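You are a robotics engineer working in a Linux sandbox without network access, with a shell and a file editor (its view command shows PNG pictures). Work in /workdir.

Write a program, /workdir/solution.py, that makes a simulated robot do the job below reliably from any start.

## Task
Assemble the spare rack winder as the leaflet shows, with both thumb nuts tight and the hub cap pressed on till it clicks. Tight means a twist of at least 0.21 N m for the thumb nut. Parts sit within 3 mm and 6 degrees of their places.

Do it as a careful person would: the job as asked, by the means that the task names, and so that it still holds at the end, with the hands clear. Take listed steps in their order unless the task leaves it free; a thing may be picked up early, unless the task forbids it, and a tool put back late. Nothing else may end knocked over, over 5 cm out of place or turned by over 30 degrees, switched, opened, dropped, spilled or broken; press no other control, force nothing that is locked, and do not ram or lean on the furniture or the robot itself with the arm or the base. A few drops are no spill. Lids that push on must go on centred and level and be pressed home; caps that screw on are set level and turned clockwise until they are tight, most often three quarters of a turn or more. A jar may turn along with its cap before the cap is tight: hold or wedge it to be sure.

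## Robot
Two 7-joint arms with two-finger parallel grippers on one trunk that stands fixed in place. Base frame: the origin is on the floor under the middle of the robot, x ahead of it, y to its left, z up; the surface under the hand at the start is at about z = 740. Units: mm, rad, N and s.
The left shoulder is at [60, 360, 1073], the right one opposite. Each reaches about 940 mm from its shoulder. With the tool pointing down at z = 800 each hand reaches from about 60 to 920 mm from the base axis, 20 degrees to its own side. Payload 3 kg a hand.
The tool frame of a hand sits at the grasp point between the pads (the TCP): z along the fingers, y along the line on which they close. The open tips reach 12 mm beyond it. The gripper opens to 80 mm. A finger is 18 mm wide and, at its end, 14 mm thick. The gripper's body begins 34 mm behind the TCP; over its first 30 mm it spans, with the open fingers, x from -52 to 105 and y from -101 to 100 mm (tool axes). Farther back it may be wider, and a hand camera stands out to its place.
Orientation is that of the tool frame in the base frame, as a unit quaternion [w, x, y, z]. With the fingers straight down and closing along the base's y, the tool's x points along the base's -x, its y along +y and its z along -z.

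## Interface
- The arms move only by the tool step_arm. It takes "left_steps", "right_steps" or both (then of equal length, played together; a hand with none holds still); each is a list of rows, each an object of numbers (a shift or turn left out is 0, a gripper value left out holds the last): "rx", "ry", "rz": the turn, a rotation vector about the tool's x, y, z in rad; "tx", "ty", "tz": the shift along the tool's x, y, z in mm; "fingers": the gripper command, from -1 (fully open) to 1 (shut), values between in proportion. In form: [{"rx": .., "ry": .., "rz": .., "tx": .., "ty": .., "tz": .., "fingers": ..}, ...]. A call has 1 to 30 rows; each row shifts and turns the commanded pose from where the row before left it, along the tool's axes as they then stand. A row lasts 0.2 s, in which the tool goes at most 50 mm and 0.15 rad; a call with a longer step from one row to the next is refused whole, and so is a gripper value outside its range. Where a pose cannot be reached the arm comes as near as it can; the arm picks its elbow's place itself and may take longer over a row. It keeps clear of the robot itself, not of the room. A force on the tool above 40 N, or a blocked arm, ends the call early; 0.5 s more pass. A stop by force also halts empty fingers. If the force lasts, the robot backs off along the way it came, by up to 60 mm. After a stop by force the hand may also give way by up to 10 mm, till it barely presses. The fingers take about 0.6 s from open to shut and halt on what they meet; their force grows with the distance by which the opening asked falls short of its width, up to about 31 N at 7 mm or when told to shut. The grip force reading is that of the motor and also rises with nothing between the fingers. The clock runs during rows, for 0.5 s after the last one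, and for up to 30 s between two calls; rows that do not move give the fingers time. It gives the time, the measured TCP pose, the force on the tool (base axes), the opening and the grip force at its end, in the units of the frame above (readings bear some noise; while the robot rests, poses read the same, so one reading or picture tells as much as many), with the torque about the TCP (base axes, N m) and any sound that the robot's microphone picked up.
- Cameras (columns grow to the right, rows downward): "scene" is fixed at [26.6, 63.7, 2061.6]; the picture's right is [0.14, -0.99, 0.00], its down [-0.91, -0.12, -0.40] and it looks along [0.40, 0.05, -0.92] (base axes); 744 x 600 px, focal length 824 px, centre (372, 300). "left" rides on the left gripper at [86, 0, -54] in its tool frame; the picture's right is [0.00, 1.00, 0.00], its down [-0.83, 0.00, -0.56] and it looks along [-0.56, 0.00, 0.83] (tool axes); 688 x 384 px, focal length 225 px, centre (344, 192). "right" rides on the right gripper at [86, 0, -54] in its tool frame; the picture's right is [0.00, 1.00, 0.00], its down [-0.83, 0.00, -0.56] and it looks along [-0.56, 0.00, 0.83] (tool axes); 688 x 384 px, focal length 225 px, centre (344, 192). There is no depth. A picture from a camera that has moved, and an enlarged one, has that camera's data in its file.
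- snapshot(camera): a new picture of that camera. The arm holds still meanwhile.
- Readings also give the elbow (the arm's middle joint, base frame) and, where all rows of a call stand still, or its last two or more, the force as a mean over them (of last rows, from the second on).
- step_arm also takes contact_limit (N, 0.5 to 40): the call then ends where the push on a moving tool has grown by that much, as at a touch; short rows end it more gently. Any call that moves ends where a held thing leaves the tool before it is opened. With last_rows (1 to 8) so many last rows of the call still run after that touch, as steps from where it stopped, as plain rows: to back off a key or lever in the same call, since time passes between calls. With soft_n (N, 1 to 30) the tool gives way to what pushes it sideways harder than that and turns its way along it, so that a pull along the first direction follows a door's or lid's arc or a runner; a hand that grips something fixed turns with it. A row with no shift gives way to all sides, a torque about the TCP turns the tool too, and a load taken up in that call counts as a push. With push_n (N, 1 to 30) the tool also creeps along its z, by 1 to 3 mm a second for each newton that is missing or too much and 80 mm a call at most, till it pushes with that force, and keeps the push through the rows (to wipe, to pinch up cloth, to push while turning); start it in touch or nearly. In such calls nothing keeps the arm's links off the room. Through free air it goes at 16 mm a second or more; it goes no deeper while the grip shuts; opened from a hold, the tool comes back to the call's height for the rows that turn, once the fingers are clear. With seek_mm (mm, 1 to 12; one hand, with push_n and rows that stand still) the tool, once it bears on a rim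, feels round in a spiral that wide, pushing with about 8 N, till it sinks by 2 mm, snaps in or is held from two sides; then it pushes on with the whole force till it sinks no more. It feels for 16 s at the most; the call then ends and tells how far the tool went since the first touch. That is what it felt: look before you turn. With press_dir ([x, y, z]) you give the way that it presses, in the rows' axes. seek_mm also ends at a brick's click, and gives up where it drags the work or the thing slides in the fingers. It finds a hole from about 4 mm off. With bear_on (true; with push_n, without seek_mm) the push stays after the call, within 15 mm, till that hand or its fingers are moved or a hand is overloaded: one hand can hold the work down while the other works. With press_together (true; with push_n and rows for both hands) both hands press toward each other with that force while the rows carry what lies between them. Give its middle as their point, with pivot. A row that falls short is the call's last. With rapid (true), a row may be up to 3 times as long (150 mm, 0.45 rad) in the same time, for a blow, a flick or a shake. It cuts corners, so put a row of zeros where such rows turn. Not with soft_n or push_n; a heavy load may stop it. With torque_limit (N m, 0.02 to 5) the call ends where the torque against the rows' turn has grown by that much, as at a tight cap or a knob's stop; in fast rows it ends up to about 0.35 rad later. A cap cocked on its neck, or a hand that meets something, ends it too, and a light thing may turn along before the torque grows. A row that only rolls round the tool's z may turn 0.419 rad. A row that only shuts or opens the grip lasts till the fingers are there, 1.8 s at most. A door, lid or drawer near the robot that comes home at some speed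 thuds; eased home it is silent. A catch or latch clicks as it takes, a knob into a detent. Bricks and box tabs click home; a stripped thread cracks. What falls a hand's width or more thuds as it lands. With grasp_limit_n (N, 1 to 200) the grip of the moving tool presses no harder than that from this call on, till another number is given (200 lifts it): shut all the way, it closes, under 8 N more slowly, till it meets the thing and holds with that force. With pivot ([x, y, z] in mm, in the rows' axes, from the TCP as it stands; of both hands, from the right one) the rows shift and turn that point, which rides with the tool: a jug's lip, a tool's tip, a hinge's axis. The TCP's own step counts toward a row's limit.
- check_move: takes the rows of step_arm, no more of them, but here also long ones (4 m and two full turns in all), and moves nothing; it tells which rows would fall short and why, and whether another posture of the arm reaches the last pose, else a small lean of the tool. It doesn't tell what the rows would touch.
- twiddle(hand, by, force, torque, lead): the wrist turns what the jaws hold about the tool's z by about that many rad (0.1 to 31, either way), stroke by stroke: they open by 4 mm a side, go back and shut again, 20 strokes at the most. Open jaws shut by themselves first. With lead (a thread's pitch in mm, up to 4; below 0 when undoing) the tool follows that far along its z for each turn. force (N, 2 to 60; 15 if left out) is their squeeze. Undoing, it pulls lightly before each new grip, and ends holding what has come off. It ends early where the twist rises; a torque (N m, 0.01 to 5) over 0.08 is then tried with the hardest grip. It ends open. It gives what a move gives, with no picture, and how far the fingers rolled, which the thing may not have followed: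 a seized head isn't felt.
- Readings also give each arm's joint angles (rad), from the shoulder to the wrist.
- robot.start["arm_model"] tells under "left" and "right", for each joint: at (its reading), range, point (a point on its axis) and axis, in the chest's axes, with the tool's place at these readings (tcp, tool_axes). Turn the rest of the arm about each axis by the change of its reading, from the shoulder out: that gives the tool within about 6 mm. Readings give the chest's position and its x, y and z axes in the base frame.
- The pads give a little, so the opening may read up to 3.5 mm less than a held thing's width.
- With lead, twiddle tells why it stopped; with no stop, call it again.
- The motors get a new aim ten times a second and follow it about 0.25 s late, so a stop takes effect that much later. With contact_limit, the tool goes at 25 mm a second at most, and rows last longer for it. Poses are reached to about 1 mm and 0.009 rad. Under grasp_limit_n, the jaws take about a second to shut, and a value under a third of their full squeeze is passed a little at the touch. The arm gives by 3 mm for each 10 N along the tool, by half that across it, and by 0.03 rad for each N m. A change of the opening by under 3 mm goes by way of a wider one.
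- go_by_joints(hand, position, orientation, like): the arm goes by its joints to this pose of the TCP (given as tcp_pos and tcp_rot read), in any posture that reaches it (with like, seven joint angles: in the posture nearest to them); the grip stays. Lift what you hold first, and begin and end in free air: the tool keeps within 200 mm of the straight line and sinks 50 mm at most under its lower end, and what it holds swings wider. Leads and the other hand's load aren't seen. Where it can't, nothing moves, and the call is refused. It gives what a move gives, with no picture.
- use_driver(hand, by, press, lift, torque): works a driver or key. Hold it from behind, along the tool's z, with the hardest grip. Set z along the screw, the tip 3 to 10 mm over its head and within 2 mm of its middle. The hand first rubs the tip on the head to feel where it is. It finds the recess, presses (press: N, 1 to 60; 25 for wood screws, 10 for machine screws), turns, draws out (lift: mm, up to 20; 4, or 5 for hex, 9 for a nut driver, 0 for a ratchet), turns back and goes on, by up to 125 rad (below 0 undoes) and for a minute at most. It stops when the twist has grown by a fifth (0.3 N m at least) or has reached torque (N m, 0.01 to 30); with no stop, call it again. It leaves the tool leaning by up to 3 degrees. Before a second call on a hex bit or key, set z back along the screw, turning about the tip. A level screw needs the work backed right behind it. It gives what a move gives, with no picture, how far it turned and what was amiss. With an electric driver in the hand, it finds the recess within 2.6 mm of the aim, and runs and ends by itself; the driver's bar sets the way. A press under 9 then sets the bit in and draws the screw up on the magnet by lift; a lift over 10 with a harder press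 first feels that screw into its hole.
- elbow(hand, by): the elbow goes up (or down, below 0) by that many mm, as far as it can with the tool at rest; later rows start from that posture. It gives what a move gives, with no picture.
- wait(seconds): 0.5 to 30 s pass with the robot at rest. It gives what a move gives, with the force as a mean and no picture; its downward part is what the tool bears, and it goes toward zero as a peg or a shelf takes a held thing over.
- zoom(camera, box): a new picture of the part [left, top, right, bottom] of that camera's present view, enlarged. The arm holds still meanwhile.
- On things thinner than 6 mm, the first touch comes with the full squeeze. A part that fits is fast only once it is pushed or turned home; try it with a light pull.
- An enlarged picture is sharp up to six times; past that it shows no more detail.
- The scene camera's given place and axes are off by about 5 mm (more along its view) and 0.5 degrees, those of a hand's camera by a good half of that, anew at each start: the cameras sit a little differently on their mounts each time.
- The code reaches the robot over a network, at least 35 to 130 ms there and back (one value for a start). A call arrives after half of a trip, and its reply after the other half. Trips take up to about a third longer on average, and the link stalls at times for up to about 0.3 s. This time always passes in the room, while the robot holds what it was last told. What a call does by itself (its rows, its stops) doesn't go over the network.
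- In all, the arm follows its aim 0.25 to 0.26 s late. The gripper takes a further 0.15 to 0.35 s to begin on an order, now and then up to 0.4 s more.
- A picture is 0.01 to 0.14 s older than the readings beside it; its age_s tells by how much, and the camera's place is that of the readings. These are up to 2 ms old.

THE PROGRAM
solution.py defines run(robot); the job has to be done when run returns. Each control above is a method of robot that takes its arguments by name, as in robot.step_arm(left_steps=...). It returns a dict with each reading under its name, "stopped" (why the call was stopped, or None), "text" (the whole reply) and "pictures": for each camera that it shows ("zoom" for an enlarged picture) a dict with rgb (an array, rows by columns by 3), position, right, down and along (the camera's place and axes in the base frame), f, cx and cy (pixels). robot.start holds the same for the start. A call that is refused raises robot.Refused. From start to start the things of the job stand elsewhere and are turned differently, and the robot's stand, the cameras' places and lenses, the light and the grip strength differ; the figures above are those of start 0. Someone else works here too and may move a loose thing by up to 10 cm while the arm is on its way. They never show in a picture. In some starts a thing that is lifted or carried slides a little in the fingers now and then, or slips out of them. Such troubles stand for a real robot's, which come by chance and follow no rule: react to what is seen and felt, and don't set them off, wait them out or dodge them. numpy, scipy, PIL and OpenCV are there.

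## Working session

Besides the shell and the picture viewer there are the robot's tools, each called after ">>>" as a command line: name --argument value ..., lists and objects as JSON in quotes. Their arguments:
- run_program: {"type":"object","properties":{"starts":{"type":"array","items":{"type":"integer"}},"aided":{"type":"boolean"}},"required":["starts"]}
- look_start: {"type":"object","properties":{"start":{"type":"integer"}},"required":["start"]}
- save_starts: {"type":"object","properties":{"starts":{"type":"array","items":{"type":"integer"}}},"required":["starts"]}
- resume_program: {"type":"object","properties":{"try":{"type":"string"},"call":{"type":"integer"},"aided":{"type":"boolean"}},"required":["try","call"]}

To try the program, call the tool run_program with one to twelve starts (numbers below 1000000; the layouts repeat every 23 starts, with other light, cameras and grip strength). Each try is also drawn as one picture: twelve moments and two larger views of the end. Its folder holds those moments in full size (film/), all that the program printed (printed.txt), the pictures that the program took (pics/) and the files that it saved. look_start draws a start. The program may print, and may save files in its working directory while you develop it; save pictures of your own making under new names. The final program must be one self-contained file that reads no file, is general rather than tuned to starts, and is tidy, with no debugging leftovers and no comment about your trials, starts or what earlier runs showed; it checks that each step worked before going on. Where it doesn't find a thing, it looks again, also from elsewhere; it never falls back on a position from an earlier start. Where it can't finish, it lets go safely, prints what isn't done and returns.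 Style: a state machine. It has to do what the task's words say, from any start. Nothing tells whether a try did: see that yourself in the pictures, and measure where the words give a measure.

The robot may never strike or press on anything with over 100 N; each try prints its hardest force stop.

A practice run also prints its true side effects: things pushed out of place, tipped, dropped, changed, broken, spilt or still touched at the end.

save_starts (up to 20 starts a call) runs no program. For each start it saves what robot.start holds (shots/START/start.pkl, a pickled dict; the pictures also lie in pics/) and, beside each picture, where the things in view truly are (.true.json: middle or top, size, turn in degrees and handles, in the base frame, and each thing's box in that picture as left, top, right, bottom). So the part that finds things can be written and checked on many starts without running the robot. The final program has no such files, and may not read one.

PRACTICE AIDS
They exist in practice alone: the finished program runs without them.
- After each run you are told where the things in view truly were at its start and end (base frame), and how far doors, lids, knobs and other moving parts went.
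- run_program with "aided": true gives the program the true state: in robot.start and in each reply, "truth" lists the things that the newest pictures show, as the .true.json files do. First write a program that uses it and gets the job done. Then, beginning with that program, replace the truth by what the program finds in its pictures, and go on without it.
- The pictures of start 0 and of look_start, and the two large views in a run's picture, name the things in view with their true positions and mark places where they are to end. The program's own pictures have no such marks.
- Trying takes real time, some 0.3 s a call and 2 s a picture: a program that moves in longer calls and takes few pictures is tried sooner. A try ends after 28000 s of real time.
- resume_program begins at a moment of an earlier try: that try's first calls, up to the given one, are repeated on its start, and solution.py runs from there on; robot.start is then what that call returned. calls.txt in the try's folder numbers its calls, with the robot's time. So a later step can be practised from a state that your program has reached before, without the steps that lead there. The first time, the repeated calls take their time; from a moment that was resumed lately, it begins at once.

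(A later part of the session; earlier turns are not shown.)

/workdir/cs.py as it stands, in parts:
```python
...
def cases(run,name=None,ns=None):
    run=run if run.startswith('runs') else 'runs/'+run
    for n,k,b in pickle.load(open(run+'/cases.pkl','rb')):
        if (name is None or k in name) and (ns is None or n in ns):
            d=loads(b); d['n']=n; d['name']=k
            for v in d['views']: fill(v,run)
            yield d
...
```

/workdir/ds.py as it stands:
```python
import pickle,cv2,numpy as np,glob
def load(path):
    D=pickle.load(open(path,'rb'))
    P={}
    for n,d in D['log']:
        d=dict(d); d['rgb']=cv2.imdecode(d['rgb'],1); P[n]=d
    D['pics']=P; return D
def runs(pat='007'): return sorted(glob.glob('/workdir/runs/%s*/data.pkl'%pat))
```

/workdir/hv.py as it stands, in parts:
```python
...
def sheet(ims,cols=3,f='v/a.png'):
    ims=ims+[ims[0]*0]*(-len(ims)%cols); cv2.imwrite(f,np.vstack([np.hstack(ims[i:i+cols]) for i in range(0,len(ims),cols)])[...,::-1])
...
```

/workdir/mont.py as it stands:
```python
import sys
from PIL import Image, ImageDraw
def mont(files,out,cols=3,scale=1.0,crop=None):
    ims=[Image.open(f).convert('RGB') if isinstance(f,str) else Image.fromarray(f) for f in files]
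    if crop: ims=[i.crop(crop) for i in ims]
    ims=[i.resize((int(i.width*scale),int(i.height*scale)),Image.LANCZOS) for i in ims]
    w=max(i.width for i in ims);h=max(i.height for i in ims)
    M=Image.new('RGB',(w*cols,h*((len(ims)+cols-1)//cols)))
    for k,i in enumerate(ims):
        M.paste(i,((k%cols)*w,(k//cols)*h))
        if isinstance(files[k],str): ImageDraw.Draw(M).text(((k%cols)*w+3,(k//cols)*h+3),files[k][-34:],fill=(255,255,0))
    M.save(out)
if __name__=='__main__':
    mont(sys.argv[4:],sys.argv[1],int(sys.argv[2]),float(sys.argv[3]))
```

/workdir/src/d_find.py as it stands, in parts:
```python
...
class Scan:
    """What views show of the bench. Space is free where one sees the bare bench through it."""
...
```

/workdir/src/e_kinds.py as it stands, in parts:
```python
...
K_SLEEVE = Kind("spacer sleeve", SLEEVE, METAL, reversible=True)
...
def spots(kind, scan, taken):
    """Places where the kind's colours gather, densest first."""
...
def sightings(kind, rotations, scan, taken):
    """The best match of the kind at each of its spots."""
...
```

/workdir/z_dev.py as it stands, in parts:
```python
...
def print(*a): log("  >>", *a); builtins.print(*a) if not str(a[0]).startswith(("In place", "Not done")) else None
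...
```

>>> run_program --starts '[1,2,4,6,7,9,11,12,14,19,21,22]'

```text
start 1: the program ran to its end; ended at 1227 s after 716 calls; force stops 0; side effects: none; picture: runs/020_start1/film.png
truly, at the start (base frame, mm): wire drum middle [426.0, 211.0, 747.0], turned 41.0 degrees; wire drum middle [743.0, 90.0, 747.0], turned -104.0 degrees; large gear middle [865.0, 330.0, 749.0], turned -20.0 degrees; ratchet wheel middle [494.0, 33.0, 753.0], turned 166.0 degrees; small gear middle [577.0, 207.0, 759.0], turned -5.0 degrees; pawl middle [391.0, 385.0, 750.0], turned 36.0 degrees; spacer sleeve middle [380.0, -226.0, 764.0], turned -119.0 degrees; spacer sleeve middle [835.0, -303.0, 764.0], turned -142.0 degrees; cover plate middle [713.0, -240.0, 761.0], turned -90.0 degrees; crank handle middle [756.0, -120.0, 755.0], turned 148.0 degrees; thumb nut middle [444.0, -241.0, 747.0], turned -98.0 degrees; thumb nut middle [516.0, 89.0, 747.0], turned 17.0 degrees; hub cap middle [579.0, -344.0, 757.0], turned 46.0 degrees; beige parts board middle [643.0, -240.0, 755.0], turned -90.0 degrees; green parts board middle [632.0, 274.0, 744.0], turned -91.0 degrees; winder wall plate middle [618.0, 20.0, 792.0], turned -90.0 degrees
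truly, at the end (base frame, mm): wire drum middle [617.0, 38.0, 755.0], turned 12.0 degrees; wire drum middle [618.0, 38.0, 769.0], turned -162.0 degrees; large gear middle [618.0, 38.0, 785.0], turned -12.0 degrees; ratchet wheel middle [617.0, -7.0, 761.0], turned 140.0 degrees; small gear middle [617.0, -7.0, 784.0], turned -23.0 degrees; pawl middle [590.0, -22.0, 758.0], turned -109.0 degrees; spacer sleeve middle [617.0, 90.0, 772.0], turned -69.0 degrees; spacer sleeve middle [617.0, -54.0, 772.0], turned -102.0 degrees; cover plate middle [617.0, 18.0, 799.0], turned -91.0 degrees; crank handle middle [641.0, -39.0, 837.0], turned -52.0 degrees; thumb nut middle [616.0, -54.0, 811.0], turned -104.0 degrees; thumb nut middle [618.0, 90.0, 811.0], turned -1.0 degrees; hub cap middle [617.0, -7.0, 842.0], turned 79.0 degrees; red t-shirt middle [690.0, 524.0, 776.0]; yellow t-shirt middle [706.0, -484.0, 776.0]; white wash tub middle [698.0, 528.0, 762.0], turned 90.0 degrees
insert: the crank handle is no longer in the fingers
The crank handle has slipped out of the fingers.
end: left 0 states 171 calls 716 real 2832 cpu 280

start 2: the program ran to its end; ended at 734 s after 345 calls; force stops 0; side effects: none; picture: runs/020_start2/film.png
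truly, at the start (base frame, mm): wire drum middle [527.0, 287.0, 754.0], turned -46.0 degrees; wire drum middle [406.0, 176.0, 747.0], turned -83.0 degrees; large gear middle [756.0, 298.0, 758.0], turned 134.0 degrees; ratchet wheel middle [652.0, 111.0, 762.0], turned -20.0 degrees; small gear middle [552.0, 214.0, 759.0], turned 153.0 degrees; pawl middle [520.0, -77.0, 750.0], turned -46.0 degrees; spacer sleeve middle [723.0, -402.0, 773.0], turned 116.0 degrees; spacer sleeve middle [479.0, -368.0, 764.0], turned 11.0 degrees; cover plate middle [713.0, -290.0, 761.0], turned -90.0 degrees; crank handle middle [522.0, -291.0, 754.0], turned 5.0 degrees; thumb nut middle [731.0, 40.0, 747.0], turned 145.0 degrees; thumb nut middle [823.0, -288.0, 747.0], turned 163.0 degrees; hub cap middle [545.0, -237.0, 757.0], turned -11.0 degrees; beige parts board middle [643.0, -290.0, 755.0], turned -90.0 degrees; green parts board middle [643.0, 230.0, 744.0], turned -90.0 degrees; yellow t-shirt middle [706.0, -534.0, 776.0]
truly, at the end (base frame, mm): wire drum middle [617.0, -11.0, 755.0], turned -119.0 degrees; wire drum middle [617.0, -11.0, 769.0], turned -101.0 degrees; large gear middle [617.0, -11.0, 785.0], turned 39.0 degrees; ratchet wheel middle [617.0, -56.0, 761.0], turned -27.0 degrees; small gear middle [617.0, -56.0, 784.0], turned 136.0 degrees; pawl middle [591.0, -71.0, 758.0], turned -111.0 degrees; spacer sleeve middle [723.0, -402.0, 773.0], turned 116.0 degrees; spacer sleeve middle [479.0, -368.0, 764.0], turned 11.0 degrees; cover plate middle [713.0, -290.0, 761.0], turned -90.0 degrees; crank handle middle [522.0, -291.0, 754.0], turned 5.0 degrees; thumb nut middle [731.0, 40.0, 747.0], turned 145.0 degrees; thumb nut middle [823.0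, -288.0, 747.0], turned 163.0 degrees; hub cap middle [545.0, -237.0, 757.0], turned -11.0 degrees; red t-shirt middle [690.0, 474.0, 776.0]; yellow t-shirt middle [706.0, -534.0, 776.0]; blue wash tub middle [698.0, -538.0, 762.0], turned 90.0 degrees
end: left 10 states 76 calls 345 real 1613 cpu 267

start 4: the program ran to its end; ended at 743 s after 335 calls; force stops 0; side effects: none; picture: runs/020_start4/film.png
truly, at the start (base frame, mm): wire drum middle [521.0, 248.0, 753.0], turned 47.0 degrees; wire drum middle [426.0, 159.0, 747.0], turned -163.0 degrees; large gear middle [668.0, 255.0, 758.0], turned 6.0 degrees; ratchet wheel middle [492.0, 7.0, 753.0], turned -174.0 degrees; small gear middle [761.0, -37.0, 750.0], turned 73.0 degrees; pawl middle [741.0, 226.0, 759.0], turned 151.0 degrees; spacer sleeve middle [490.0, -391.0, 764.0], turned -149.0 degrees; spacer sleeve middle [490.0, -213.0, 764.0], turned -180.0 degrees; cover plate middle [713.0, -290.0, 761.0], turned -90.0 degrees; crank handle middle [719.0, -100.0, 749.0], turned -73.0 degrees; thumb nut middle [501.0, -92.0, 747.0], turned -99.0 degrees; thumb nut middle [453.0, -441.0, 747.0], turned -160.0 degrees; hub cap middle [495.0, -410.0, 750.0], turned -93.0 degrees; winder wall plate middle [618.0, -30.0, 792.0], turned -90.0 degrees; beige parts board middle [643.0, -290.0, 755.0], turned -90.0 degrees; green parts board middle [643.0, 230.0, 744.0], turned -90.0 degrees
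truly, at the end (base frame, mm): wire drum middle [619.0, -10.0, 755.0], turned -26.0 degrees; wire drum middle [619.0, -9.0, 769.0], turned -179.0 degrees; large gear middle [618.0, -9.0, 785.0], turned -25.0 degrees; ratchet wheel middle [619.0, -54.0, 761.0], turned -176.0 degrees; small gear middle [619.0, -54.0, 784.0], turned 85.0 degrees; pawl middle [592.0, -69.0, 758.0], turned -108.0 degrees; spacer sleeve middle [490.0, -391.0, 764.0], turned -149.0 degrees; spacer sleeve middle [490.0, -213.0, 764.0], turned -180.0 degrees; cover plate middle [713.0, -290.0, 761.0], turned -90.0 degrees; crank handle middle [719.0, -100.0, 749.0], turned -73.0 degrees; thumb nut middle [501.0, -92.0, 747.0], turned -99.0 degrees; thumb nut middle [453.0, -441.0, 747.0], turned -160.0 degrees; hub cap middle [495.0, -410.0, 750.0], turned -93.0 degrees; red t-shirt middle [690.0, 474.0, 776.0]; yellow t-shirt middle [706.0, -534.0, 776.0]; blue wash tub middle [698.0, -538.0, 762.0], turned 90.0 degrees
end: left 10 states 76 calls 335 real 1623 cpu 270

start 6: the program ran to its end; ended at 731 s after 307 calls; force stops 0; side effects: none; picture: runs/020_start6/film.png
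truly, at the start (base frame, mm): wire drum middle [795.0, 453.0, 756.0], turned 120.0 degrees; wire drum middle [687.0, 446.0, 756.0], turned -99.0 degrees; large gear middle [483.0, 406.0, 749.0], turned -51.0 degrees; ratchet wheel middle [846.0, 375.0, 753.0], turned -130.0 degrees; small gear middle [649.0, 292.0, 759.0], turned 121.0 degrees; pawl middle [810.0, 128.0, 750.0], turned -57.0 degrees; spacer sleeve middle [553.0, -104.0, 748.0], turned 92.0 degrees; spacer sleeve middle [641.0, -116.0, 773.0], turned 67.0 degrees; cover plate middle [763.0, -140.0, 761.0], turned -90.0 degrees; crank handle middle [471.0, 148.0, 750.0], turned 40.0 degrees; thumb nut middle [516.0, 82.0, 747.0], turned 14.0 degrees; thumb nut middle [584.0, -217.0, 756.0], turned -82.0 degrees; hub cap middle [817.0, 37.0, 748.0], turned -71.0 degrees; green parts board middle [693.0, 380.0, 744.0], turned -90.0 degrees; winder wall plate middle [668.0, 120.0, 792.0], turned -90.0 degrees; beige parts board middle [693.0, -140.0, 755.0], turned -90.0 degrees
truly, at the end (base frame, mm): wire drum middle [795.0, 453.0, 756.0], turned 120.0 degrees; wire drum middle [687.0, 446.0, 756.0], turned -99.0 degrees; large gear middle [483.0, 406.0, 749.0], turned -51.0 degrees; ratchet wheel middle [667.0, 96.0, 761.0], turned -149.0 degrees; small gear middle [649.0, 292.0, 759.0], turned 121.0 degrees; pawl middle [670.0, 136.0, 753.0], turned -143.0 degrees; spacer sleeve middle [553.0, -104.0, 748.0], turned 92.0 degrees; spacer sleeve middle [641.0, -116.0, 773.0], turned 67.0 degrees; cover plate middle [763.0, -140.0, 761.0], turned -90.0 degrees; crank handle middle [471.0, 148.0, 750.0], turned 40.0 degrees; thumb nut middle [516.0, 82.0, 747.0], turned 14.0 degrees; thumb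 nut middle [584.0, -217.0, 756.0], turned -82.0 degrees; hub cap middle [817.0, 37.0, 748.0], turned -71.0 degrees; green parts board middle [693.0, 380.0, 744.0], turned -90.0 degrees; red t-shirt middle [740.0, 624.0, 776.0]
align: the pawl is no longer in the fingers
The pawl has slipped out of the fingers.
recover: the left arm was stopped: stopped in row 1 (left hand): the held thing left the tool; the commanded pose is now the measured one
plan: there is no way to take the pawl
plan: there is no way to take the pawl
plan: there is no way to take the pawl
plan: there is no way to take the pawl
plan: there is no way to take the pawl
plan: there is no way to take the pawl
plan: there is no way to take the pawl
plan: there is no way to take the pawl
plan: there is no way to take the pawl
plan: there is no way to take the pawl
plan: there is no way to take the pawl
plan: there is no way to take the pawl
plan: there is no way to take the pawl
plan: there is no way to take the pawl
plan: there is no way to take the pawl
plan: there is no way to take the pawl
plan: there is no way to take the pawl
plan: there is no way to take the pawl
plan: there is no way to take the pawl
end: left 15 states 105 calls 307 real 1381 cpu 225

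start 7: the program ran to its end; ended at 758 s after 296 calls; force stops 0; side effects: none; picture: runs/020_start7/film.png
truly, at the start (base frame, mm): wire drum middle [750.0, 252.0, 756.0], turned 136.0 degrees; wire drum middle [587.0, 320.0, 747.0], turned 113.0 degrees; large gear middle [918.0, 382.0, 749.0], turned -142.0 degrees; ratchet wheel middle [581.0, 21.0, 753.0], turned 133.0 degrees; small gear middle [602.0, 155.0, 750.0], turned -153.0 degrees; pawl middle [828.0, 182.0, 745.0], turned -3.0 degrees; spacer sleeve middle [831.0, 79.0, 764.0], turned 90.0 degrees; spacer sleeve middle [599.0, -68.0, 764.0], turned 161.0 degrees; cover plate middle [813.0, -190.0, 761.0], turned -90.0 degrees; crank handle middle [619.0, -225.0, 754.0], turned 36.0 degrees; thumb nut middle [674.0, -78.0, 756.0], turned -67.0 degrees; thumb nut middle [775.0, -71.0, 756.0], turned 92.0 degrees; hub cap middle [759.0, -204.0, 757.0], turned -99.0 degrees; beige parts board middle [743.0, -190.0, 755.0], turned -90.0 degrees; yellow t-shirt middle [806.0, -434.0, 776.0]; green parts board middle [743.0, 330.0, 744.0], turned -90.0 degrees
truly, at the end (base frame, mm): wire drum middle [750.0, 252.0, 756.0], turned 136.0 degrees; wire drum middle [587.0, 320.0, 747.0], turned 113.0 degrees; large gear middle [918.0, 382.0, 749.0], turned -142.0 degrees; ratchet wheel middle [718.0, 45.0, 761.0], turned 122.0 degrees; small gear middle [602.0, 155.0, 750.0], turned -153.0 degrees; pawl middle [828.0, 182.0, 745.0], turned -3.0 degrees; spacer sleeve middle [831.0, 79.0, 764.0], turned 90.0 degrees; spacer sleeve middle [599.0, -68.0, 764.0], turned 161.0 degrees; cover plate middle [813.0, -190.0, 761.0], turned -90.0 degrees; crank handle middle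 [619.0, -225.0, 754.0], turned 36.0 degrees; thumb nut middle [674.0, -78.0, 756.0], turned -67.0 degrees; thumb nut middle [775.0, -71.0, 756.0], turned 92.0 degrees; hub cap middle [759.0, -204.0, 757.0], turned -99.0 degrees
The ratchet wheel does not show under the hand.
The ratchet wheel is not where it seemed to be.
plan: there is no way to take the pawl
plan: there is no way to take the pawl
plan: there is no way to take the pawl
plan: there is no way to take the pawl
plan: there is no way to take the pawl
plan: there is no way to take the pawl
plan: there is no way to take the pawl
plan: there is no way to take the pawl
plan: there is no way to take the pawl
plan: there is no way to take the pawl
plan: there is no way to take the pawl
plan: there is no way to take the pawl
plan: there is no way to take the pawl
plan: there is no way to take the pawl
plan: there is no way to take the pawl
plan: there is no way to take the pawl
plan: there is no way to take the pawl
plan: there is no way to take the pawl
plan: there is no way to take the pawl
plan: there is no way to take the pawl
plan: there is no way to take the pawl
plan: there is no way to take the pawl
end: left 15 states 111 calls 296 real 1386 cpu 210

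start 9: the program ran to its end; ended at 752 s after 335 calls; force stops 0; side effects: none; picture: runs/020_start9/film.png
truly, at the start (base frame, mm): wire drum middle [513.0, 139.0, 747.0], turned -51.0 degrees; wire drum middle [648.0, 297.0, 756.0], turned 61.0 degrees; large gear middle [793.0, 308.0, 758.0], turned -90.0 degrees; ratchet wheel middle [829.0, 29.0, 753.0], turned -175.0 degrees; small gear middle [628.0, -6.0, 750.0], turned -123.0 degrees; pawl middle [792.0, 190.0, 759.0], turned 159.0 degrees; spacer sleeve middle [664.0, -168.0, 773.0], turned 99.0 degrees; spacer sleeve middle [606.0, -291.0, 764.0], turned -69.0 degrees; cover plate middle [813.0, -290.0, 761.0], turned -90.0 degrees; crank handle middle [612.0, -199.0, 754.0], turned 1.0 degrees; thumb nut middle [755.0, -179.0, 756.0], turned -14.0 degrees; thumb nut middle [613.0, -129.0, 747.0], turned -8.0 degrees; hub cap middle [698.0, -212.0, 757.0], turned -85.0 degrees; green parts board middle [743.0, 230.0, 744.0], turned -90.0 degrees; winder wall plate middle [718.0, -30.0, 792.0], turned -90.0 degrees; beige parts board middle [743.0, -290.0, 755.0], turned -90.0 degrees
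truly, at the end (base frame, mm): wire drum middle [718.0, -10.0, 769.0], turned -52.0 degrees; wire drum middle [718.0, -10.0, 755.0], turned 45.0 degrees; large gear middle [719.0, -10.0, 785.0], turned -145.0 degrees; ratchet wheel middle [718.0, -55.0, 761.0], turned 166.0 degrees; small gear middle [718.0, -54.0, 784.0], turned -132.0 degrees; pawl middle [692.0, -70.0, 758.0], turned -110.0 degrees; spacer sleeve middle [664.0, -168.0, 773.0], turned 99.0 degrees; spacer sleeve middle [606.0, -291.0, 764.0], turned -69.0 degrees; cover plate middle [813.0, -290.0, 761.0], turned -90.0 degrees; crank handle middle [612.0, -199.0, 754.0], turned 1.0 degrees; thumb nut middle [755.0, -179.0, 756.0], turned -14.0 degrees; thumb nut middle [613.0, -129.0, 747.0], turned -8.0 degrees; hub cap middle [698.0, -212.0, 757.0], turned -85.0 degrees
end: left 10 states 76 calls 335 real 1526 cpu 270

start 11: the program ran to its end; ended at 1077 s after 617 calls; force stops 0; side effects: none; picture: runs/020_start11/film.png
truly, at the start (base frame, mm): wire drum middle [582.0, 408.0, 756.0], turned 165.0 degrees; wire drum middle [511.0, 132.0, 747.0], turned -33.0 degrees; large gear middle [690.0, 454.0, 758.0], turned -90.0 degrees; ratchet wheel middle [779.0, 388.0, 753.0], turned -123.0 degrees; small gear middle [586.0, 285.0, 759.0], turned 63.0 degrees; pawl middle [384.0, 380.0, 750.0], turned 9.0 degrees; spacer sleeve middle [747.0, 45.0, 764.0], turned -73.0 degrees; spacer sleeve middle [762.0, -165.0, 764.0], turned 61.0 degrees; cover plate middle [713.0, -140.0, 761.0], turned -90.0 degrees; crank handle middle [582.0, -250.0, 758.0], turned -157.0 degrees; thumb nut middle [714.0, 143.0, 747.0], turned 165.0 degrees; thumb nut middle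 [524.0, -155.0, 751.0], turned -151.0 degrees; hub cap middle [478.0, -61.0, 748.0], turned -6.0 degrees; beige parts board middle [643.0, -140.0, 755.0], turned -90.0 degrees; green parts board middle [640.0, 376.0, 744.0], turned -90.0 degrees; winder wall plate middle [618.0, 120.0, 792.0], turned -90.0 degrees
truly, at the end (base frame, mm): wire drum middle [609.0, 144.0, 755.0], turned 137.0 degrees; wire drum middle [609.0, 144.0, 769.0], turned -49.0 degrees; large gear middle [609.0, 144.0, 785.0], turned -124.0 degrees; ratchet wheel middle [609.0, 99.0, 761.0], turned -164.0 degrees; small gear middle [609.0, 99.0, 784.0], turned 44.0 degrees; pawl middle [582.0, 84.0, 758.0], turned -107.0 degrees; spacer sleeve middle [608.0, 195.0, 772.0], turned -121.0 degrees; spacer sleeve middle [609.0, 52.0, 772.0], turned 87.0 degrees; cover plate middle [609.0, 124.0, 799.0], turned -90.0 degrees; crank handle middle [635.0, 68.0, 837.0], turned -49.0 degrees; thumb nut middle [609.0, 196.0, 811.0], turned 160.0 degrees; thumb nut middle [609.0, 52.0, 811.0], turned -157.0 degrees; hub cap middle [609.0, 99.0, 842.0], turned 18.0 degrees; green parts board middle [640.0, 376.0, 744.0], turned -90.0 degrees; red t-shirt middle [690.0, 624.0, 776.0]; yellow t-shirt middle [706.0, -385.0, 776.0]
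end: left 0 states 158 calls 617 real 2512 cpu 237

start 12: the program ran to its end; ended at 1170 s after 489 calls; force stops 0; side effects: none; picture: runs/020_start12/film.png
truly, at the start (base frame, mm): wire drum middle [786.0, 322.0, 756.0], turned 83.0 degrees; wire drum middle [586.0, 344.0, 747.0], turned -95.0 degrees; large gear middle [883.0, 456.0, 755.0], turned 95.0 degrees; ratchet wheel middle [834.0, 177.0, 753.0], turned -121.0 degrees; small gear middle [843.0, 382.0, 759.0], turned -64.0 degrees; pawl middle [834.0, 53.0, 750.0], turned -39.0 degrees; spacer sleeve middle [588.0, 118.0, 764.0], turned -78.0 degrees; spacer sleeve middle [604.0, -140.0, 748.0], turned -92.0 degrees; cover plate middle [813.0, -140.0, 761.0], turned -90.0 degrees; crank handle middle [738.0, -79.0, 784.0], turned -90.0 degrees; thumb nut middle [621.0, -68.0, 749.0], turned -134.0 degrees; thumb nut middle [829.0, -21.0, 756.0], turned -30.0 degrees; hub cap middle [558.0, -156.0, 748.0], turned -15.0 degrees; green parts board middle [747.0, 373.0, 744.0], turned -90.0 degrees; beige parts board middle [743.0, -140.0, 755.0], turned -90.0 degrees; winder wall plate middle [718.0, 120.0, 792.0], turned -90.0 degrees
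truly, at the end (base frame, mm): wire drum middle [718.0, 140.0, 769.0], turned 64.0 degrees; wire drum middle [718.0, 141.0, 755.0], turned -124.0 degrees; large gear middle [882.0, 454.0, 755.0], turned 95.0 degrees; ratchet wheel middle [718.0, 95.0, 761.0], turned -133.0 degrees; small gear middle [843.0, 382.0, 759.0], turned -64.0 degrees; pawl middle [690.0, 80.0, 758.0], turned -106.0 degrees; spacer sleeve middle [588.0, 118.0, 764.0], turned -78.0 degrees; spacer sleeve middle [604.0, -140.0, 748.0], turned -92.0 degrees; cover plate middle [813.0, -140.0, 761.0], turned -90.0 degrees; crank handle middle [738.0, -79.0, 784.0], turned -90.0 degrees; thumb nut middle [621.0, -68.0, 749.0], turned -134.0 degrees; thumb nut middle [829.0, -21.0, 756.0], turned -30.0 degrees; hub cap middle [558.0, -156.0, 748.0], turned -15.0 degrees
plan: there is no way to take the large gear
plan: there is no way to take the large gear
plan: there is no way to take the large gear
plan: there is no way to take the large gear
plan: there is no way to take the large gear
The fingers did not close on the large gear.
The large gear does not show under the hand.
The fingers did not close on the large gear.
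The fingers did not close on the large gear.
The large gear does not show under the hand.
The fingers did not close on the large gear.
The fingers did not close on the large gear.
The large gear does not show under the hand.
The fingers did not close on the large gear.
The fingers did not close on the large gear.
The large gear does not show under the hand.
The fingers did not close on the large gear.
The fingers did not close on the large gear.
The large gear does not show under the hand.
The fingers did not close on the large gear.
The fingers did not close on the large gear.
The large gear does not show under the hand.
The fingers did not close on the large gear.
The fingers did not close on the large gear.
The large gear does not show under the hand.
The fingers did not close on the large gear.
The fingers did not close on the large gear.
The large gear does not show under the hand.
end: left 12 states 140 calls 489 real 2024 cpu 296

start 14: the program ran to its end; ended at 1637 s after 851 calls; force stops 0; side effects: none; picture: runs/020_start14/film.png
truly, at the start (base frame, mm): wire drum middle [545.0, 274.0, 747.0], turned 25.0 degrees; wire drum middle [563.0, 382.0, 747.0], turned -96.0 degrees; large gear middle [848.0, 374.0, 758.0], turned 101.0 degrees; ratchet wheel middle [686.0, 343.0, 762.0], turned -173.0 degrees; small gear middle [575.0, 144.0, 750.0], turned -144.0 degrees; pawl middle [835.0, 73.0, 750.0], turned 167.0 degrees; spacer sleeve middle [665.0, -162.0, 773.0], turned -40.0 degrees; spacer sleeve middle [675.0, -200.0, 773.0], turned 26.0 degrees; cover plate middle [813.0, -190.0, 761.0], turned -90.0 degrees; crank handle middle [608.0, 53.0, 750.0], turned -58.0 degrees; thumb nut middle [726.0, -236.0, 756.0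], turned -26.0 degrees; thumb nut middle [582.0, -79.0, 747.0], turned -100.0 degrees; hub cap middle [822.0, -12.0, 748.0], turned -171.0 degrees; beige parts board middle [743.0, -190.0, 755.0], turned -90.0 degrees; winder wall plate middle [718.0, 70.0, 792.0], turned -90.0 degrees; green parts board middle [743.0, 330.0, 744.0], turned -90.0 degrees
truly, at the end (base frame, mm): wire drum middle [715.0, 93.0, 769.0], turned 3.0 degrees; wire drum middle [715.0, 94.0, 755.0], turned -128.0 degrees; large gear middle [715.0, 93.0, 785.0], turned 71.0 degrees; ratchet wheel middle [715.0, 49.0, 761.0], turned 166.0 degrees; small gear middle [715.0, 49.0, 784.0], turned -163.0 degrees; pawl middle [688.0, 34.0, 758.0], turned -110.0 degrees; spacer sleeve middle [716.0, 145.0, 772.0], turned -75.0 degrees; spacer sleeve middle [714.0, 1.0, 772.0], turned 57.0 degrees; cover plate middle [715.0, 73.0, 799.0], turned -91.0 degrees; crank handle middle [739.0, 16.0, 837.0], turned -53.0 degrees; thumb nut middle [714.0, 1.0, 811.0], turned -21.0 degrees; thumb nut middle [716.0, 145.0, 811.0], turned -105.0 degrees; hub cap middle [822.0, -12.0, 748.0], turned -171.0 degrees
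carry: the left arm was stopped: stopped in row 10 (left hand): the held thing left the tool; the commanded pose is now the measured one
The small gear has slipped out of the fingers.
carry: the spacer sleeve is no longer in the fingers
The spacer sleeve has slipped out of the fingers.
recover: the right arm was stopped: stopped in row 1 (right hand): the held thing left the tool; the commanded pose is now the measured one
plan: there is no way to take the hub cap
plan: there is no way to take the hub cap
plan: there is no way to take the hub cap
plan: there is no way to take the hub cap
plan: there is no way to take the hub cap
plan: there is no way to take the hub cap
plan: there is no way to take the hub cap
plan: there is no way to take the hub cap
plan: there is no way to take the hub cap
plan: there is no way to take the hub cap
plan: there is no way to take the hub cap
plan: there is no way to take the hub cap
plan: there is no way to take the hub cap
plan: there is no way to take the hub cap
plan: there is no way to take the hub cap
plan: there is no way to take the hub cap
plan: there is no way to take the hub cap
plan: there is no way to take the hub cap
plan: there is no way to take the hub cap
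plan: there is no way to take the hub cap
plan: there is no way to take the hub cap
plan: there is no way to take the hub cap
CUT by dev cap
end: left 3 states 249 calls 851 real 3003 cpu 335

start 19: the program ran to its end; ended at 1109 s after 657 calls; force stops 0; side effects: none; picture: runs/020_start19/film.png
truly, at the start (base frame, mm): wire drum middle [406.0, 465.0, 747.0], turned -32.0 degrees; wire drum middle [702.0, 280.0, 756.0], turned 162.0 degrees; large gear middle [567.0, 246.0, 758.0], turned -101.0 degrees; ratchet wheel middle [462.0, 147.0, 753.0], turned -122.0 degrees; small gear middle [714.0, 124.0, 750.0], turned 10.0 degrees; pawl middle [491.0, 286.0, 750.0], turned 158.0 degrees; spacer sleeve middle [439.0, -88.0, 764.0], turned 109.0 degrees; spacer sleeve middle [507.0, -358.0, 764.0], turned -45.0 degrees; cover plate middle [713.0, -190.0, 761.0], turned -90.0 degrees; crank handle middle [632.0, -153.0, 784.0], turned -32.0 degrees; thumb nut middle [531.0, -43.0, 747.0], turned 126.0 degrees; thumb nut middle [474.0, 73.0, 747.0], turned 54.0 degrees; hub cap middle [523.0, -169.0, 750.0], turned 89.0 degrees; green parts board middle [643.0, 330.0, 744.0], turned -90.0 degrees; beige parts board middle [643.0, -190.0, 755.0], turned -90.0 degrees; winder wall plate middle [618.0, 70.0, 792.0], turned -90.0 degrees
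truly, at the end (base frame, mm): wire drum middle [613.0, 93.0, 755.0], turned -80.0 degrees; wire drum middle [613.0, 93.0, 769.0], turned 162.0 degrees; large gear middle [613.0, 93.0, 785.0], turned -111.0 degrees; ratchet wheel middle [612.0, 48.0, 761.0], turned -135.0 degrees; small gear middle [612.0, 48.0, 784.0], turned 5.0 degrees; pawl middle [585.0, 34.0, 758.0], turned -107.0 degrees; spacer sleeve middle [614.0, 145.0, 772.0], turned 141.0 degrees; spacer sleeve middle [610.0, 1.0, 772.0], turned -1.0 degrees; cover plate middle [613.0, 74.0, 799.0], turned -91.0 degrees; crank handle middle [636.0, 16.0, 837.0], turned -52.0 degrees; thumb nut middle [611.0, 1.0, 811.0], turned 93.0 degrees; thumb nut middle [614.0, 145.0, 811.0], turned 30.0 degrees; hub cap middle [612.0, 48.0, 842.0], turned 60.0 degrees; red t-shirt middle [690.0, 574.0, 776.0]; yellow t-shirt middle [706.0, -434.0, 776.0]; white wash tub middle [698.0, 578.0, 762.0], turned 90.0 degrees
The crank handle did not go on.
end: left 0 states 164 calls 657 real 2654 cpu 296

start 21: the program ran to its end; ended at 1190 s after 662 calls; force stops 0; side effects: none; picture: runs/020_start21/film.png
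truly, at the start (base frame, mm): wire drum middle [502.0, 200.0, 747.0], turned -40.0 degrees; wire drum middle [519.0, 299.0, 747.0], turned 159.0 degrees; large gear middle [750.0, 192.0, 758.0], turned -1.0 degrees; ratchet wheel middle [839.0, 226.0, 762.0], turned -145.0 degrees; small gear middle [772.0, 296.0, 759.0], turned 31.0 degrees; pawl middle [824.0, 50.0, 750.0], turned 114.0 degrees; spacer sleeve middle [583.0, -162.0, 764.0], turned 132.0 degrees; spacer sleeve middle [649.0, -263.0, 773.0], turned 88.0 degrees; cover plate middle [813.0, -240.0, 761.0], turned -90.0 degrees; crank handle middle [852.0, -68.0, 754.0], turned 125.0 degrees; thumb nut middle [672.0, -218.0, 756.0], turned 107.0 degrees; thumb nut middle [619.0, -307.0, 753.0], turned 82.0 degrees; hub cap middle [763.0, -179.0, 757.0], turned -45.0 degrees; beige parts board middle [743.0, -240.0, 755.0], turned -90.0 degrees; winder wall plate middle [718.0, 20.0, 792.0], turned -90.0 degrees; yellow t-shirt middle [806.0, -484.0, 776.0]
truly, at the end (base frame, mm): wire drum middle [716.0, 44.0, 769.0], turned -59.0 degrees; wire drum middle [716.0, 44.0, 755.0], turned 143.0 degrees; large gear middle [716.0, 44.0, 785.0], turned -12.0 degrees; ratchet wheel middle [715.0, -1.0, 761.0], turned -163.0 degrees; small gear middle [716.0, -1.0, 784.0], turned 17.0 degrees; pawl middle [688.0, -16.0, 758.0], turned -110.0 degrees; spacer sleeve middle [717.0, 96.0, 772.0], turned 142.0 degrees; spacer sleeve middle [715.0, -48.0, 772.0], turned 106.0 degrees; cover plate middle [716.0, 24.0, 799.0], turned -91.0 degrees; crank handle middle [740.0, -33.0, 837.0], turned -52.0 degrees; thumb nut middle [717.0, 96.0, 811.0], turned 122.0 degrees; thumb nut middle [714.0, -48.0, 811.0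], turned 23.0 degrees; hub cap middle [715.0, -1.0, 842.0], turned -29.0 degrees
The crank handle did not go on.
The fingers did not close on the hub cap.
The fingers did not close on the hub cap.
end: left 0 states 175 calls 662 real 2625 cpu 283

start 22: the program ran to its end; ended at 1151 s after 634 calls; force stops 0; side effects: none; picture: runs/020_start22/film.png
truly, at the start (base frame, mm): wire drum middle [673.0, 249.0, 756.0], turned 152.0 degrees; wire drum middle [480.0, 153.0, 747.0], turned 160.0 degrees; large gear middle [596.0, 384.0, 758.0], turned 159.0 degrees; ratchet wheel middle [477.0, 67.0, 753.0], turned -125.0 degrees; small gear middle [521.0, 307.0, 754.0], turned -159.0 degrees; pawl middle [776.0, 304.0, 745.0], turned 111.0 degrees; spacer sleeve middle [480.0, 14.0, 764.0], turned -128.0 degrees; spacer sleeve middle [450.0, -179.0, 764.0], turned -23.0 degrees; cover plate middle [713.0, -190.0, 761.0], turned -90.0 degrees; crank handle middle [584.0, -289.0, 758.0], turned 12.0 degrees; thumb nut middle [728.0, 110.0, 747.0], turned 135.0 degrees; thumb nut middle [736.0, 42.0, 747.0], turned 5.0 degrees; hub cap middle [537.0, -201.0, 757.0], turned 13.0 degrees; beige parts board middle [643.0, -190.0, 755.0], turned -90.0 degrees; green parts board middle [643.0, 330.0, 744.0], turned -90.0 degrees; winder wall plate middle [618.0, 70.0, 792.0], turned -90.0 degrees
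truly, at the end (base frame, mm): wire drum middle [618.0, 90.0, 755.0], turned 124.0 degrees; wire drum middle [618.0, 89.0, 769.0], turned 142.0 degrees; large gear middle [618.0, 90.0, 785.0], turned 131.0 degrees; ratchet wheel middle [618.0, 44.0, 761.0], turned -133.0 degrees; small gear middle [618.0, 44.0, 784.0], turned 172.0 degrees; pawl middle [591.0, 29.0, 758.0], turned -109.0 degrees; spacer sleeve middle [617.0, 142.0, 772.0], turned -130.0 degrees; spacer sleeve middle [619.0, -2.0, 772.0], turned 49.0 degrees; cover plate middle [452.0, -20.0, 744.0], turned -90.0 degrees; crank handle middle [584.0, -289.0, 758.0], turned 12.0 degrees; thumb nut middle [728.0, 110.0, 747.0], turned 135.0 degrees; thumb nut middle [736.0, 42.0, 747.0], turned 5.0 degrees; hub cap middle [537.0, -201.0, 757.0], turned 13.0 degrees; red t-shirt middle [690.0, 574.0, 776.0]; yellow t-shirt middle [706.0, -434.0, 776.0]; blue wash tub middle [698.0, -438.0, 762.0], turned 90.0 degrees
The fingers did not close on the small gear.
The fingers did not close on the small gear.
The cover plate did not go on.
end: left 7 states 189 calls 634 real 2540 cpu 399
```

```bash
cd /workdir && cat lg.sh && W=220 ./lg.sh 020_start2 55 76; echo ------; W=220 ./lg.sh 020_start9 60 76
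```

```text
#!/bin/bash
# lg.sh run from to
awk -v a=$2 -v b=${3:-9999} '/^[0-9]/{n=$1} n>=a&&n<=b' runs/$1/log.txt | grep -v "settle\|ADVANCE\|CHOOSE\|In place\|RELEASE" | sed 's/ call.*t=/ t=/; s/ real.*//; s/stopped in row \([0-9]*\) ([a-z]* hand): \(.\{20\}\).*\(\[.*\[\)/r\1 \2 \3/; s/  */ /g; s/ [0-9.]*s$//' | cut -c1-${W:-170}
55 INSPECT [small gear on the shaft] t=385
 examine p194 small gear [552.1 214.1 749. ] t[-0.1 0.2] y32.0 off 0.6 L1.08
 examine p194 thumb nut [554.2 205.8 750.7] t58 y81.0 off 4.4 L0.54
56 PLAN [small gear on the shaft] t=392
 grasp left c0 lean0 op40 h0 [552. 214. 767.] tilt0 tw-4 st435
57 GRASP [small gear on the shaft] t=392
 loose p197 [-0.6 -0.1] L0.59
58 CARRY [small gear on the shaft] t=410
 held p202 d [-0.1 -0. 0.1] r [-0. 0.1 -0.1] L1.05 op21.7
 placing c7 [617. -56. 820.] tilt0 tw0 st609 part [616.8 -56.2 802.1] t[ 0. -0.] y15.4
59 ALIGN [small gear on the shaft] t=415
 held p205 d [-0.4 -0.1 0.2] r [0. 0.1 0.2] L1.05 op21.7
 plate p206 moved [0.2 0.2] yaw -89.56 m0.76
60 INSERT [small gear on the shaft] t=424
 at [25.3 -0.4 59.2] t[-0.2 -0.3] y104.7 F [ 0.2 0.3 -0.2]
62 CHECK [small gear on the shaft] t=430
 plate p218 moved [0.1 0.1] yaw -89.63 m0.77
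 mounted p217 [25. -0. 34.] t[ 0. -0.] y2.6 L0.53
65 SURVEY [spacer sleeve on the left stud] t=431
 found 24s plate [ 713 -290] t2 1.15, cap [ 545 -237] t6 1.17, nut [732 40] t1 1.27, nut [ 824 -287] t6 1.18, handle [ 522 -292] t90 0.80 MISSING ['spacer sleeve', 'spacer sleeve']
67 SURVEY [spacer sleeve on the left stud] t=470
 found 23s plate [ 713 -290] t2 1.14, cap [ 545 -237] t9 1.18, nut [ 824 -288] t6 1.16, nut [732 39] t2 1.27, handle [ 521 -289] t91 0.80 MISSING ['spacer sleeve', 'spacer sleeve']
69 SURVEY [spacer sleeve on the left stud] t=530
 found 21s plate [ 714 -290] t2 1.16, cap [ 545 -237] t6 1.17, nut [ 823 -288] t6 1.17, nut [732 40] t1 1.28, handle [ 523 -289] t92 0.74 MISSING ['spacer sleeve', 'spacer sleeve']
71 SURVEY [spacer sleeve on the left stud] t=592
 found 18s plate [ 713 -290] t3 1.14, cap [ 546 -237] t8 1.17, nut [ 823 -287] t5 1.18, nut [731 40] t2 1.27, handle [ 523 -289] t94 0.78 MISSING ['spacer sleeve', 'spacer sleeve']
73 SURVEY [spacer sleeve on the left stud] t=651
 found 21s plate [ 713 -290] t2 1.14, cap [ 545 -237] t6 1.16, nut [732 40] t1 1.26, nut [ 823 -287] t5 1.17, handle [ 521 -289] t89 0.73 MISSING ['spacer sleeve', 'spacer sleeve']
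75 LET_GO [spacer sleeve on the left stud] t=706
76 FINISH [spacer sleeve on the left stud] t=730
 >> Not done: spacer sleeve on the left stud.
 >> Not done: spacer sleeve on the right stud.
 >> Not done: cover plate on the sleeves.
 >> Not done: thumb nut on the left stud.
 >> Not done: thumb nut on the right stud.
 >> Not done: crank handle on the shaft.
 >> Not done: hub cap on the shaft.
------
60 INSERT [small gear on the shaft] t=428
 at [24. 0.8 60.1] t[-0.1 0. ] y119.8 F [-1.6 -3.6 0.4]
62 CHECK [small gear on the shaft] t=434
 plate p208 moved [0. 0.3] yaw -89.89 m0.80
 mounted p207 [25. -0. 34.8] t[-0. -0.] y16.1 L0.50
65 SURVEY [spacer sleeve on the left stud] t=436
 found 25s plate [ 813 -290] t2 1.14, cap [ 698 -212] t6 1.24, nut [ 612 -129] t1 1.25, nut [ 755 -179] t0 1.20, handle [ 613 -201] t86 0.73 MISSING ['spacer sleeve', 'spacer sleeve']
67 SURVEY [spacer sleeve on the left stud] t=473
 found 20s plate [ 813 -290] t2 1.14, cap [ 698 -212] t2 1.23, nut [ 612 -129] t0 1.25, nut [ 755 -179] t1 1.19, handle [ 613 -200] t88 0.78 MISSING ['spacer sleeve', 'spacer sleeve']
69 SURVEY [spacer sleeve on the left stud] t=537
 found 21s plate [ 813 -290] t3 1.15, cap [ 698 -212] t3 1.25, nut [ 612 -129] t2 1.25, nut [ 755 -179] t1 1.14, handle [ 612 -199] t90 0.75 MISSING ['spacer sleeve', 'spacer sleeve']
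71 SURVEY [spacer sleeve on the left stud] t=597
 found 39s plate [ 813 -290] t3 1.15, cap [ 698 -212] t1 1.23, nut [ 613 -129] t2 1.26, nut [ 755 -179] t0 1.23, handle [ 613 -200] t87 0.65 MISSING ['spacer sleeve', 'spacer sleeve']
73 SURVEY [spacer sleeve on the left stud] t=657
 found 20s plate [ 813 -290] t2 1.12, cap [ 698 -212] t6 1.25, nut [ 612 -129] t1 1.26, nut [ 755 -179] t4 1.21, handle [ 612 -200] t86 0.80 MISSING ['spacer sleeve', 'spacer sleeve']
75 LET_GO [spacer sleeve on the left stud] t=724
76 FINISH [spacer sleeve on the left stud] t=748
 >> Not done: spacer sleeve on the left stud.
 >> Not done: spacer sleeve on the right stud.
 >> Not done: cover plate on the sleeves.
 >> Not done: thumb nut on the left stud.
 >> Not done: thumb nut on the right stud.
 >> Not done: crank handle on the shaft.
 >> Not done: hub cap on the shaft.
```

```bash
cd /workdir && cat cs.py s2.py s1.py hv.py; grep -h "found" runs/020_start{2,4,9}/log.txt | cut -c1-420 | awk 'NR%6==1'
```

```text
"""load the vision cases of a dev run"""
from dev import *
import os,re
_src=open('/workdir/z_dev.py').read()
_keep=dict(print=print)
exec(_src[:_src.index('def case(')].replace('def print(*a)','def _p(*a)').replace('class D:','class DD:'))
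np.set_printoptions(precision=2,suppress=True,linewidth=200)
def fill(v,run):
    v.file=picfile(run,v.n); v.rgb=np.array(Image.open(v.file).convert('RGB')); assert tuple(v.size)==v.rgb.shape[1::-1]; return v
_PM={}
def picfile(run,n):
    run=run if run.startswith('runs') else 'runs/'+run
    if run not in _PM:
        c=[int(l.split()[0]) for l in open(run+'/calls.txt') if l.split()[-1] in('snapshot','zoom')]
        f=sorted(glob.glob(run+'/pics/*.png'),key=lambda f:int(os.path.basename(f).split('_')[0]))
        _PM[run]=dict(zip(c[::-1],f[::-1]))
    return _PM[run][n]
def cases(run,name=None,ns=None):
    run=run if run.startswith('runs') else 'runs/'+run
    for n,k,b in pickle.load(open(run+'/cases.pkl','rb')):
        if (name is None or k in name) and (ns is None or n in ns):
            d=loads(b); d['n']=n; d['name']=k
            for v in d['views']: fill(v,run)
            yield d
def ck(run,n):
    run=run if run.startswith('runs') else 'runs/'+run
    return loads(open(glob.glob('%s/ck%03d_*.bin'%(run,n))[0],'rb').read())
from cs import *
ALL=[s.kind for s in set(AGENDA)]
def line(F,t,wanted=ALL):
    miss=list(wanted); [miss.remove(f.kind) for f in F]
    return '%.0fs '%t+', '.join('%s %s t%.0f %.2f'%(f.kind.name.split()[-1],f.centre[:2].round().astype(int),tilt_of(f.where[:3,2]),f.likeness) for f in F if f.likeness<1.0 or 12<tilt_of(f.where[:3,2]))+' MISS %s'%[k.name for k in miss]
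if __name__=='__main__':
  for r in sys.argv[1:]:
    for d in itertools.islice(cases(r,['survey']),3):
        t=time.time(); S=Scan(d['views']); job,_=ck(r,d['n']); b=job.bench
        taken=S.furniture & ~footprint(PLATE,b.plate,10)|out_of_reach()
        for shape,where in b.winder(): taken|=footprint(shape,where,4)
        print(r,d['n'],line(recognise(d['wanted'],S,taken),time.time()-t,d['wanted']),flush=True)
from cs import *
def surveys():
    for r in sorted(glob.glob('runs/017*')): yield r,next(cases(r,['survey']))['views']
    for r in ds.runs():
        D,C,V=calibrated(r); yield r,[v for n,v in V.items() if n.startswith('sv')]
if __name__=='__main__':
    ims=[]
    for r,V in surveys():
        S=Scan(V); im=cv2.applyColorMap(np.uint8(np.clip((S.heights-740)*2,0,255)),cv2.COLORMAP_TURBO)
        im[(cv2.morphologyEx(np.uint8(S.furniture),cv2.MORPH_GRADIENT,np.ones((3,3)))>0)]=255
        im=im[::-1,::-1].copy(); cv2.putText(im,r[5:17],(300,390),0,0.6,(255,255,255),2); ims.append(cv2.resize(im,None,fx=.7,fy=.7,interpolation=cv2.INTER_AREA))
    cv2.imwrite('v/a.png',np.vstack([np.hstack(ims[i:i+4]) for i in range(0,16,4)]))
"""python hv.py run kind n1 n2 ... : draws the cases"""
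from cs import *
def tile(v,items,size=(460,380)):
    im=draw(v,items); s=min(size[0]/im.shape[1],size[1]/im.shape[0]); im=cv2.resize(im,None,fx=s,fy=s,interpolation=cv2.INTER_AREA)
    out=np.zeros((size[1],size[0],3),np.uint8); out[:im.shape[0],:im.shape[1]]=im[:size[1],:size[0]]; cv2.putText(out,'p%d'%v.n,(5,18),0,0.6,(255,255,0),2); return out
def sheet(ims,cols=3,f='v/a.png'):
    ims=ims+[ims[0]*0]*(-len(ims)%cols); cv2.imwrite(f,np.vstack([np.hstack(ims[i:i+cols]) for i in range(0,len(ims),cols)])[...,::-1])
if __name__=='__main__':
    ims=[]; seen=set()
    for d in list(cases(sys.argv[1],sys.argv[2].split(','),[int(a) for a in sys.argv[3:]]))[::-1]:
        r=d['result']; it=[(PLATE,r[0])] if d['name']=='plate' else [t.body for t in r] if d['name']=='survey' else [(r.kind.shape,r.where)]
        for v in d['views'][::-1]:
            if v.n not in seen: seen.add(v.n); ims.append(tile(v,it))
    sheet(ims[::-1],4 if len(ims)>6 else 3)
    found 27s plate [ 713 -289] t3 1.16, gear [755 298] t5 0.87, drum [527 287] t17 1.28, drum [407 176] t0 1.31, pawl [520 -77] t4 1.13, cap [ 546 -237] t5 1.18, nut [ 823 -288] t5 1.18, nut [732  40] t1 1.28, gear [552 214] t3 1.03, wheel [652 111] t1 0.88, handle [ 524 -288] t93 0.74 MISSING ['spacer sleeve', 'spacer sleeve']
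    found 26s plate [ 713 -290] t1 1.18, gear [668 255] t1 1.10, drum [522 248] t15 1.29, drum [426 159] t0 1.33, pawl [741 226] t5 1.04, cap [ 493 -414] t12 0.86, nut [ 453 -440] t3 1.32, nut [501 -92] t0 1.28, gear [761 -36] t2 1.02, wheel [492   7] t3 1.02, handle [ 719 -100] t92 0.91 MISSING ['spacer sleeve', 'spacer sleeve']
    found 26s plate [ 813 -290] t2 1.13, gear [793 307] t2 1.08, drum [648 297] t3 1.22, drum [514 139] t2 1.31, pawl [792 190] t5 1.13, cap [ 698 -212] t3 1.25, nut [ 612 -129] t2 1.27, nut [ 755 -179] t1 1.23, gear [627  -6] t5 0.98, wheel [829  29] t2 0.99, handle [ 613 -200] t85 0.79 MISSING ['spacer sleeve', 'spacer sleeve']
```

```bash
cd /workdir && export OMP_NUM_THREADS=1 && cat dev.py | head -40 && cat > t.py <<'E'
from hv import *
ims=[]
for r in ['020_start2','020_start4','020_start9']:
    d=next(cases(r,['survey']))
    S=Scan(d['views'])
    sp=spots(K_SLEEVE,S,d['taken']); print(r,[s.round() for s in sp])
    for th in sightings(K_SLEEVE,K_SLEEVE.rests[0],S,d['taken']): print('  ',th.centre,th.likeness)
    ims+= [cv2.resize(d['views'][k].rgb,None,fx=1,fy=1) for k in (1,4)]
sheet(ims,2)
E
python t.py
```

```text
import glob,pickle,sys,time
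for f in sorted(glob.glob('/workdir/src/[a-y]_*.py')): exec(compile(open(f).read(),f,'exec'))
from mont import mont
from PIL import Image
import ds
np.set_printoptions(precision=2,suppress=True,linewidth=200)
def draw(view,items,up=1,color=(0,255,0)):
    im=cv2.resize(np.clip(255*(view.rgb/255.)**0.75,0,255).astype(np.uint8),None,fx=up,fy=up,interpolation=cv2.INTER_CUBIC)
    for shape,where in items:
        _,uv,n,w=trace(shape,where,view)
        for p in uv*up-0.5: cv2.circle(im,(int(round(p[0]*16)),int(round(p[1]*16))),12,color,-1,cv2.LINE_AA,4)
    return im
def pk(name,cams,run='006_start0'):
    d=pickle.load(open(f'/workdir/runs/{run}/my_{name}.pkl','rb'))
    return d
def geofit(build,params,free,poses,views,reaches,cams=(),posefree=None,verbose=True):
    """views: list of (pose index, View). Joint fit of shape params, poses and camera errors."""
    params=dict(params); poses=list(poses)
    for reach in reaches:
        sh=build(**params); d=[]
        for k in free:
            s2=build(**{**params,k:params[k]+0.003})
            d.append((s2.points-sh.points)/0.003 if s2.points.shape==sh.points.shape else np.zeros_like(sh.points))
        n=len(free)+6*len(poses)+6*len(cams); H=np.eye(n)*0.05; g=np.zeros(n); res=[]
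        for i,v in views:
            W=poses[i]; pts,push,mis,w=edge_equations(sh,W,v,reach)
            idx,_=sh.visible(apply(inverse(W),v.eye)); idx=idx[v.shows(apply(W,sh.points[idx]))]
            J=np.zeros((len(pts),n))
            for k in range(len(free)): J[:,k]=((d[k][idx]@W[:3,:3].T)*push).sum(1)
            o=len(free)+6*i; J[:,o:o+6]=np.hstack([push,np.cross(pts-W[:3,3],push)/30])*(1 if posefree is None else np.array(posefree))
            if v.camera in cams:
                o=len(free)+6*len(poses)+6*cams.index(v.camera); R=v.pose[:3,:3]
                J[:,o:o+6]=-np.hstack([push@R,np.cross(pts-v.eye,push)@R/200])
            H+=J.T@(J*w[:,None]); g+=J.T@(w*mis); res.append(np.sqrt((w*mis**2).sum()/w.sum()))
        x=np.linalg.solve(H,g)
        for k,name in enumerate(free): params[name]+=x[k]
        for i in range(len(poses)):
            o=len(free)+6*i; poses[i]=moved(poses[i],x[o:o+6]/[1,1,1,30,30,30],poses[i][:3,3])
        for i,c in enumerate(cams):
            o=len(free)+6*len(poses)+6*i; c.mount=c.mount@pose(x[o:o+3],from_rotvec(x[o+3:o+6]/200))
020_start2 [array([ 475., -691.,  740.]), array([ 493., -697.,  740.]), array([ 445., -693.,  740.]), array([ 459., -689.,  740.]), array([ 719., -333.,  749.]), array([ 717., -295.,  749.]), array([ 719., -353.,  749.]), array([ 719., -319.,  749.]), array([ 509., -691.,  740.]), array([ 527., -697.,  740.])]
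   [ 485.55 -680.41  771.82] -0.01155450350599618
   [ 504.74 -708.    780.4 ] -0.04510565288498269
   [ 442.44 -685.32  768.21] -0.022168925896583647
   [ 458.74 -679.45  761.75] 0.07692896412420668
   [ 708.   -328.49  768.4 ] 0.1587379017285774
   [ 705.7  -302.06  773.21] 0.1564365541094874
   [ 710.91 -343.52  763.58] 0.16161224309975197
   [ 708.52 -328.04  767.68] 0.1581904958998556
   [ 506.81 -681.26  771.36] -0.019951850311568715
   [ 525.23 -688.86  765.51] -0.005129982044176739
020_start4 [array([ 453., -689.,  740.]), array([ 469., -699.,  740.]), array([ 425., -695.,  740.]), array([ 439., -693.,  740.]), array([ 511., -691.,  740.]), array([ 527., -699.,  740.]), array([ 309., -699.,  740.]), array([ 327., -691.,  740.]), array([ 483., -697.,  740.]), array([ 497., -695.,  740.])]
   [ 452.67 -678.05  763.44] 0.11817015766036562
   [ 478.42 -690.71  772.86] -0.021275760119488073
   [ 424.6  -685.08  764.89] 0.0241938691534652
   [ 436.26 -680.27  762.42] 0.14607348251659408
   [ 503.74 -680.23  762.49] 0.13189718466023326
   [ 526.56 -688.13  764.94] -0.028571667382057173
   [ 319.02 -707.69  784.38] 0.028712146124874098
   [ 334.8  -701.45  776.92] 0.09652811614461779
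   [ 482.58 -692.18  771.86] -0.021915680877887294
   [ 489.26 -684.47  765.01] 0.008806618144164648
020_start9 [array([ 531., -699.,  740.]), array([ 519., -689.,  740.]), array([ 545., -697.,  740.]), array([ 501., -689.,  740.]), array([ 819., -335.,  749.]), array([ 817., -301.,  749.]), array([ 819., -321.,  749.]), array([ 559., -697.,  740.]), array([ 815., -351.,  749.]), array([ 397., -695.,  740.])]
   [ 521.29 -689.76  772.89] -0.02026038774365746
   [ 521.71 -679.89  762.35] 0.12154646309564329
   [ 550.31 -691.54  772.12] -0.022353292555608185
   [ 503.73 -679.47  762.85] 0.1373947223853309
   [ 809.34 -331.65  766.7 ] 0.2465665006479426
   [ 810.99 -309.71  763.55] 0.24380264209857597
   [ 808.82 -329.88  767.48] 0.24019110142915467
   [ 570.02 -692.79  770.23] -0.03458286413867475
   [ 808.16 -341.91  767.37] 0.2520573709690185
   [ 383.44 -700.7   780.32] 0.20814477291886777
```

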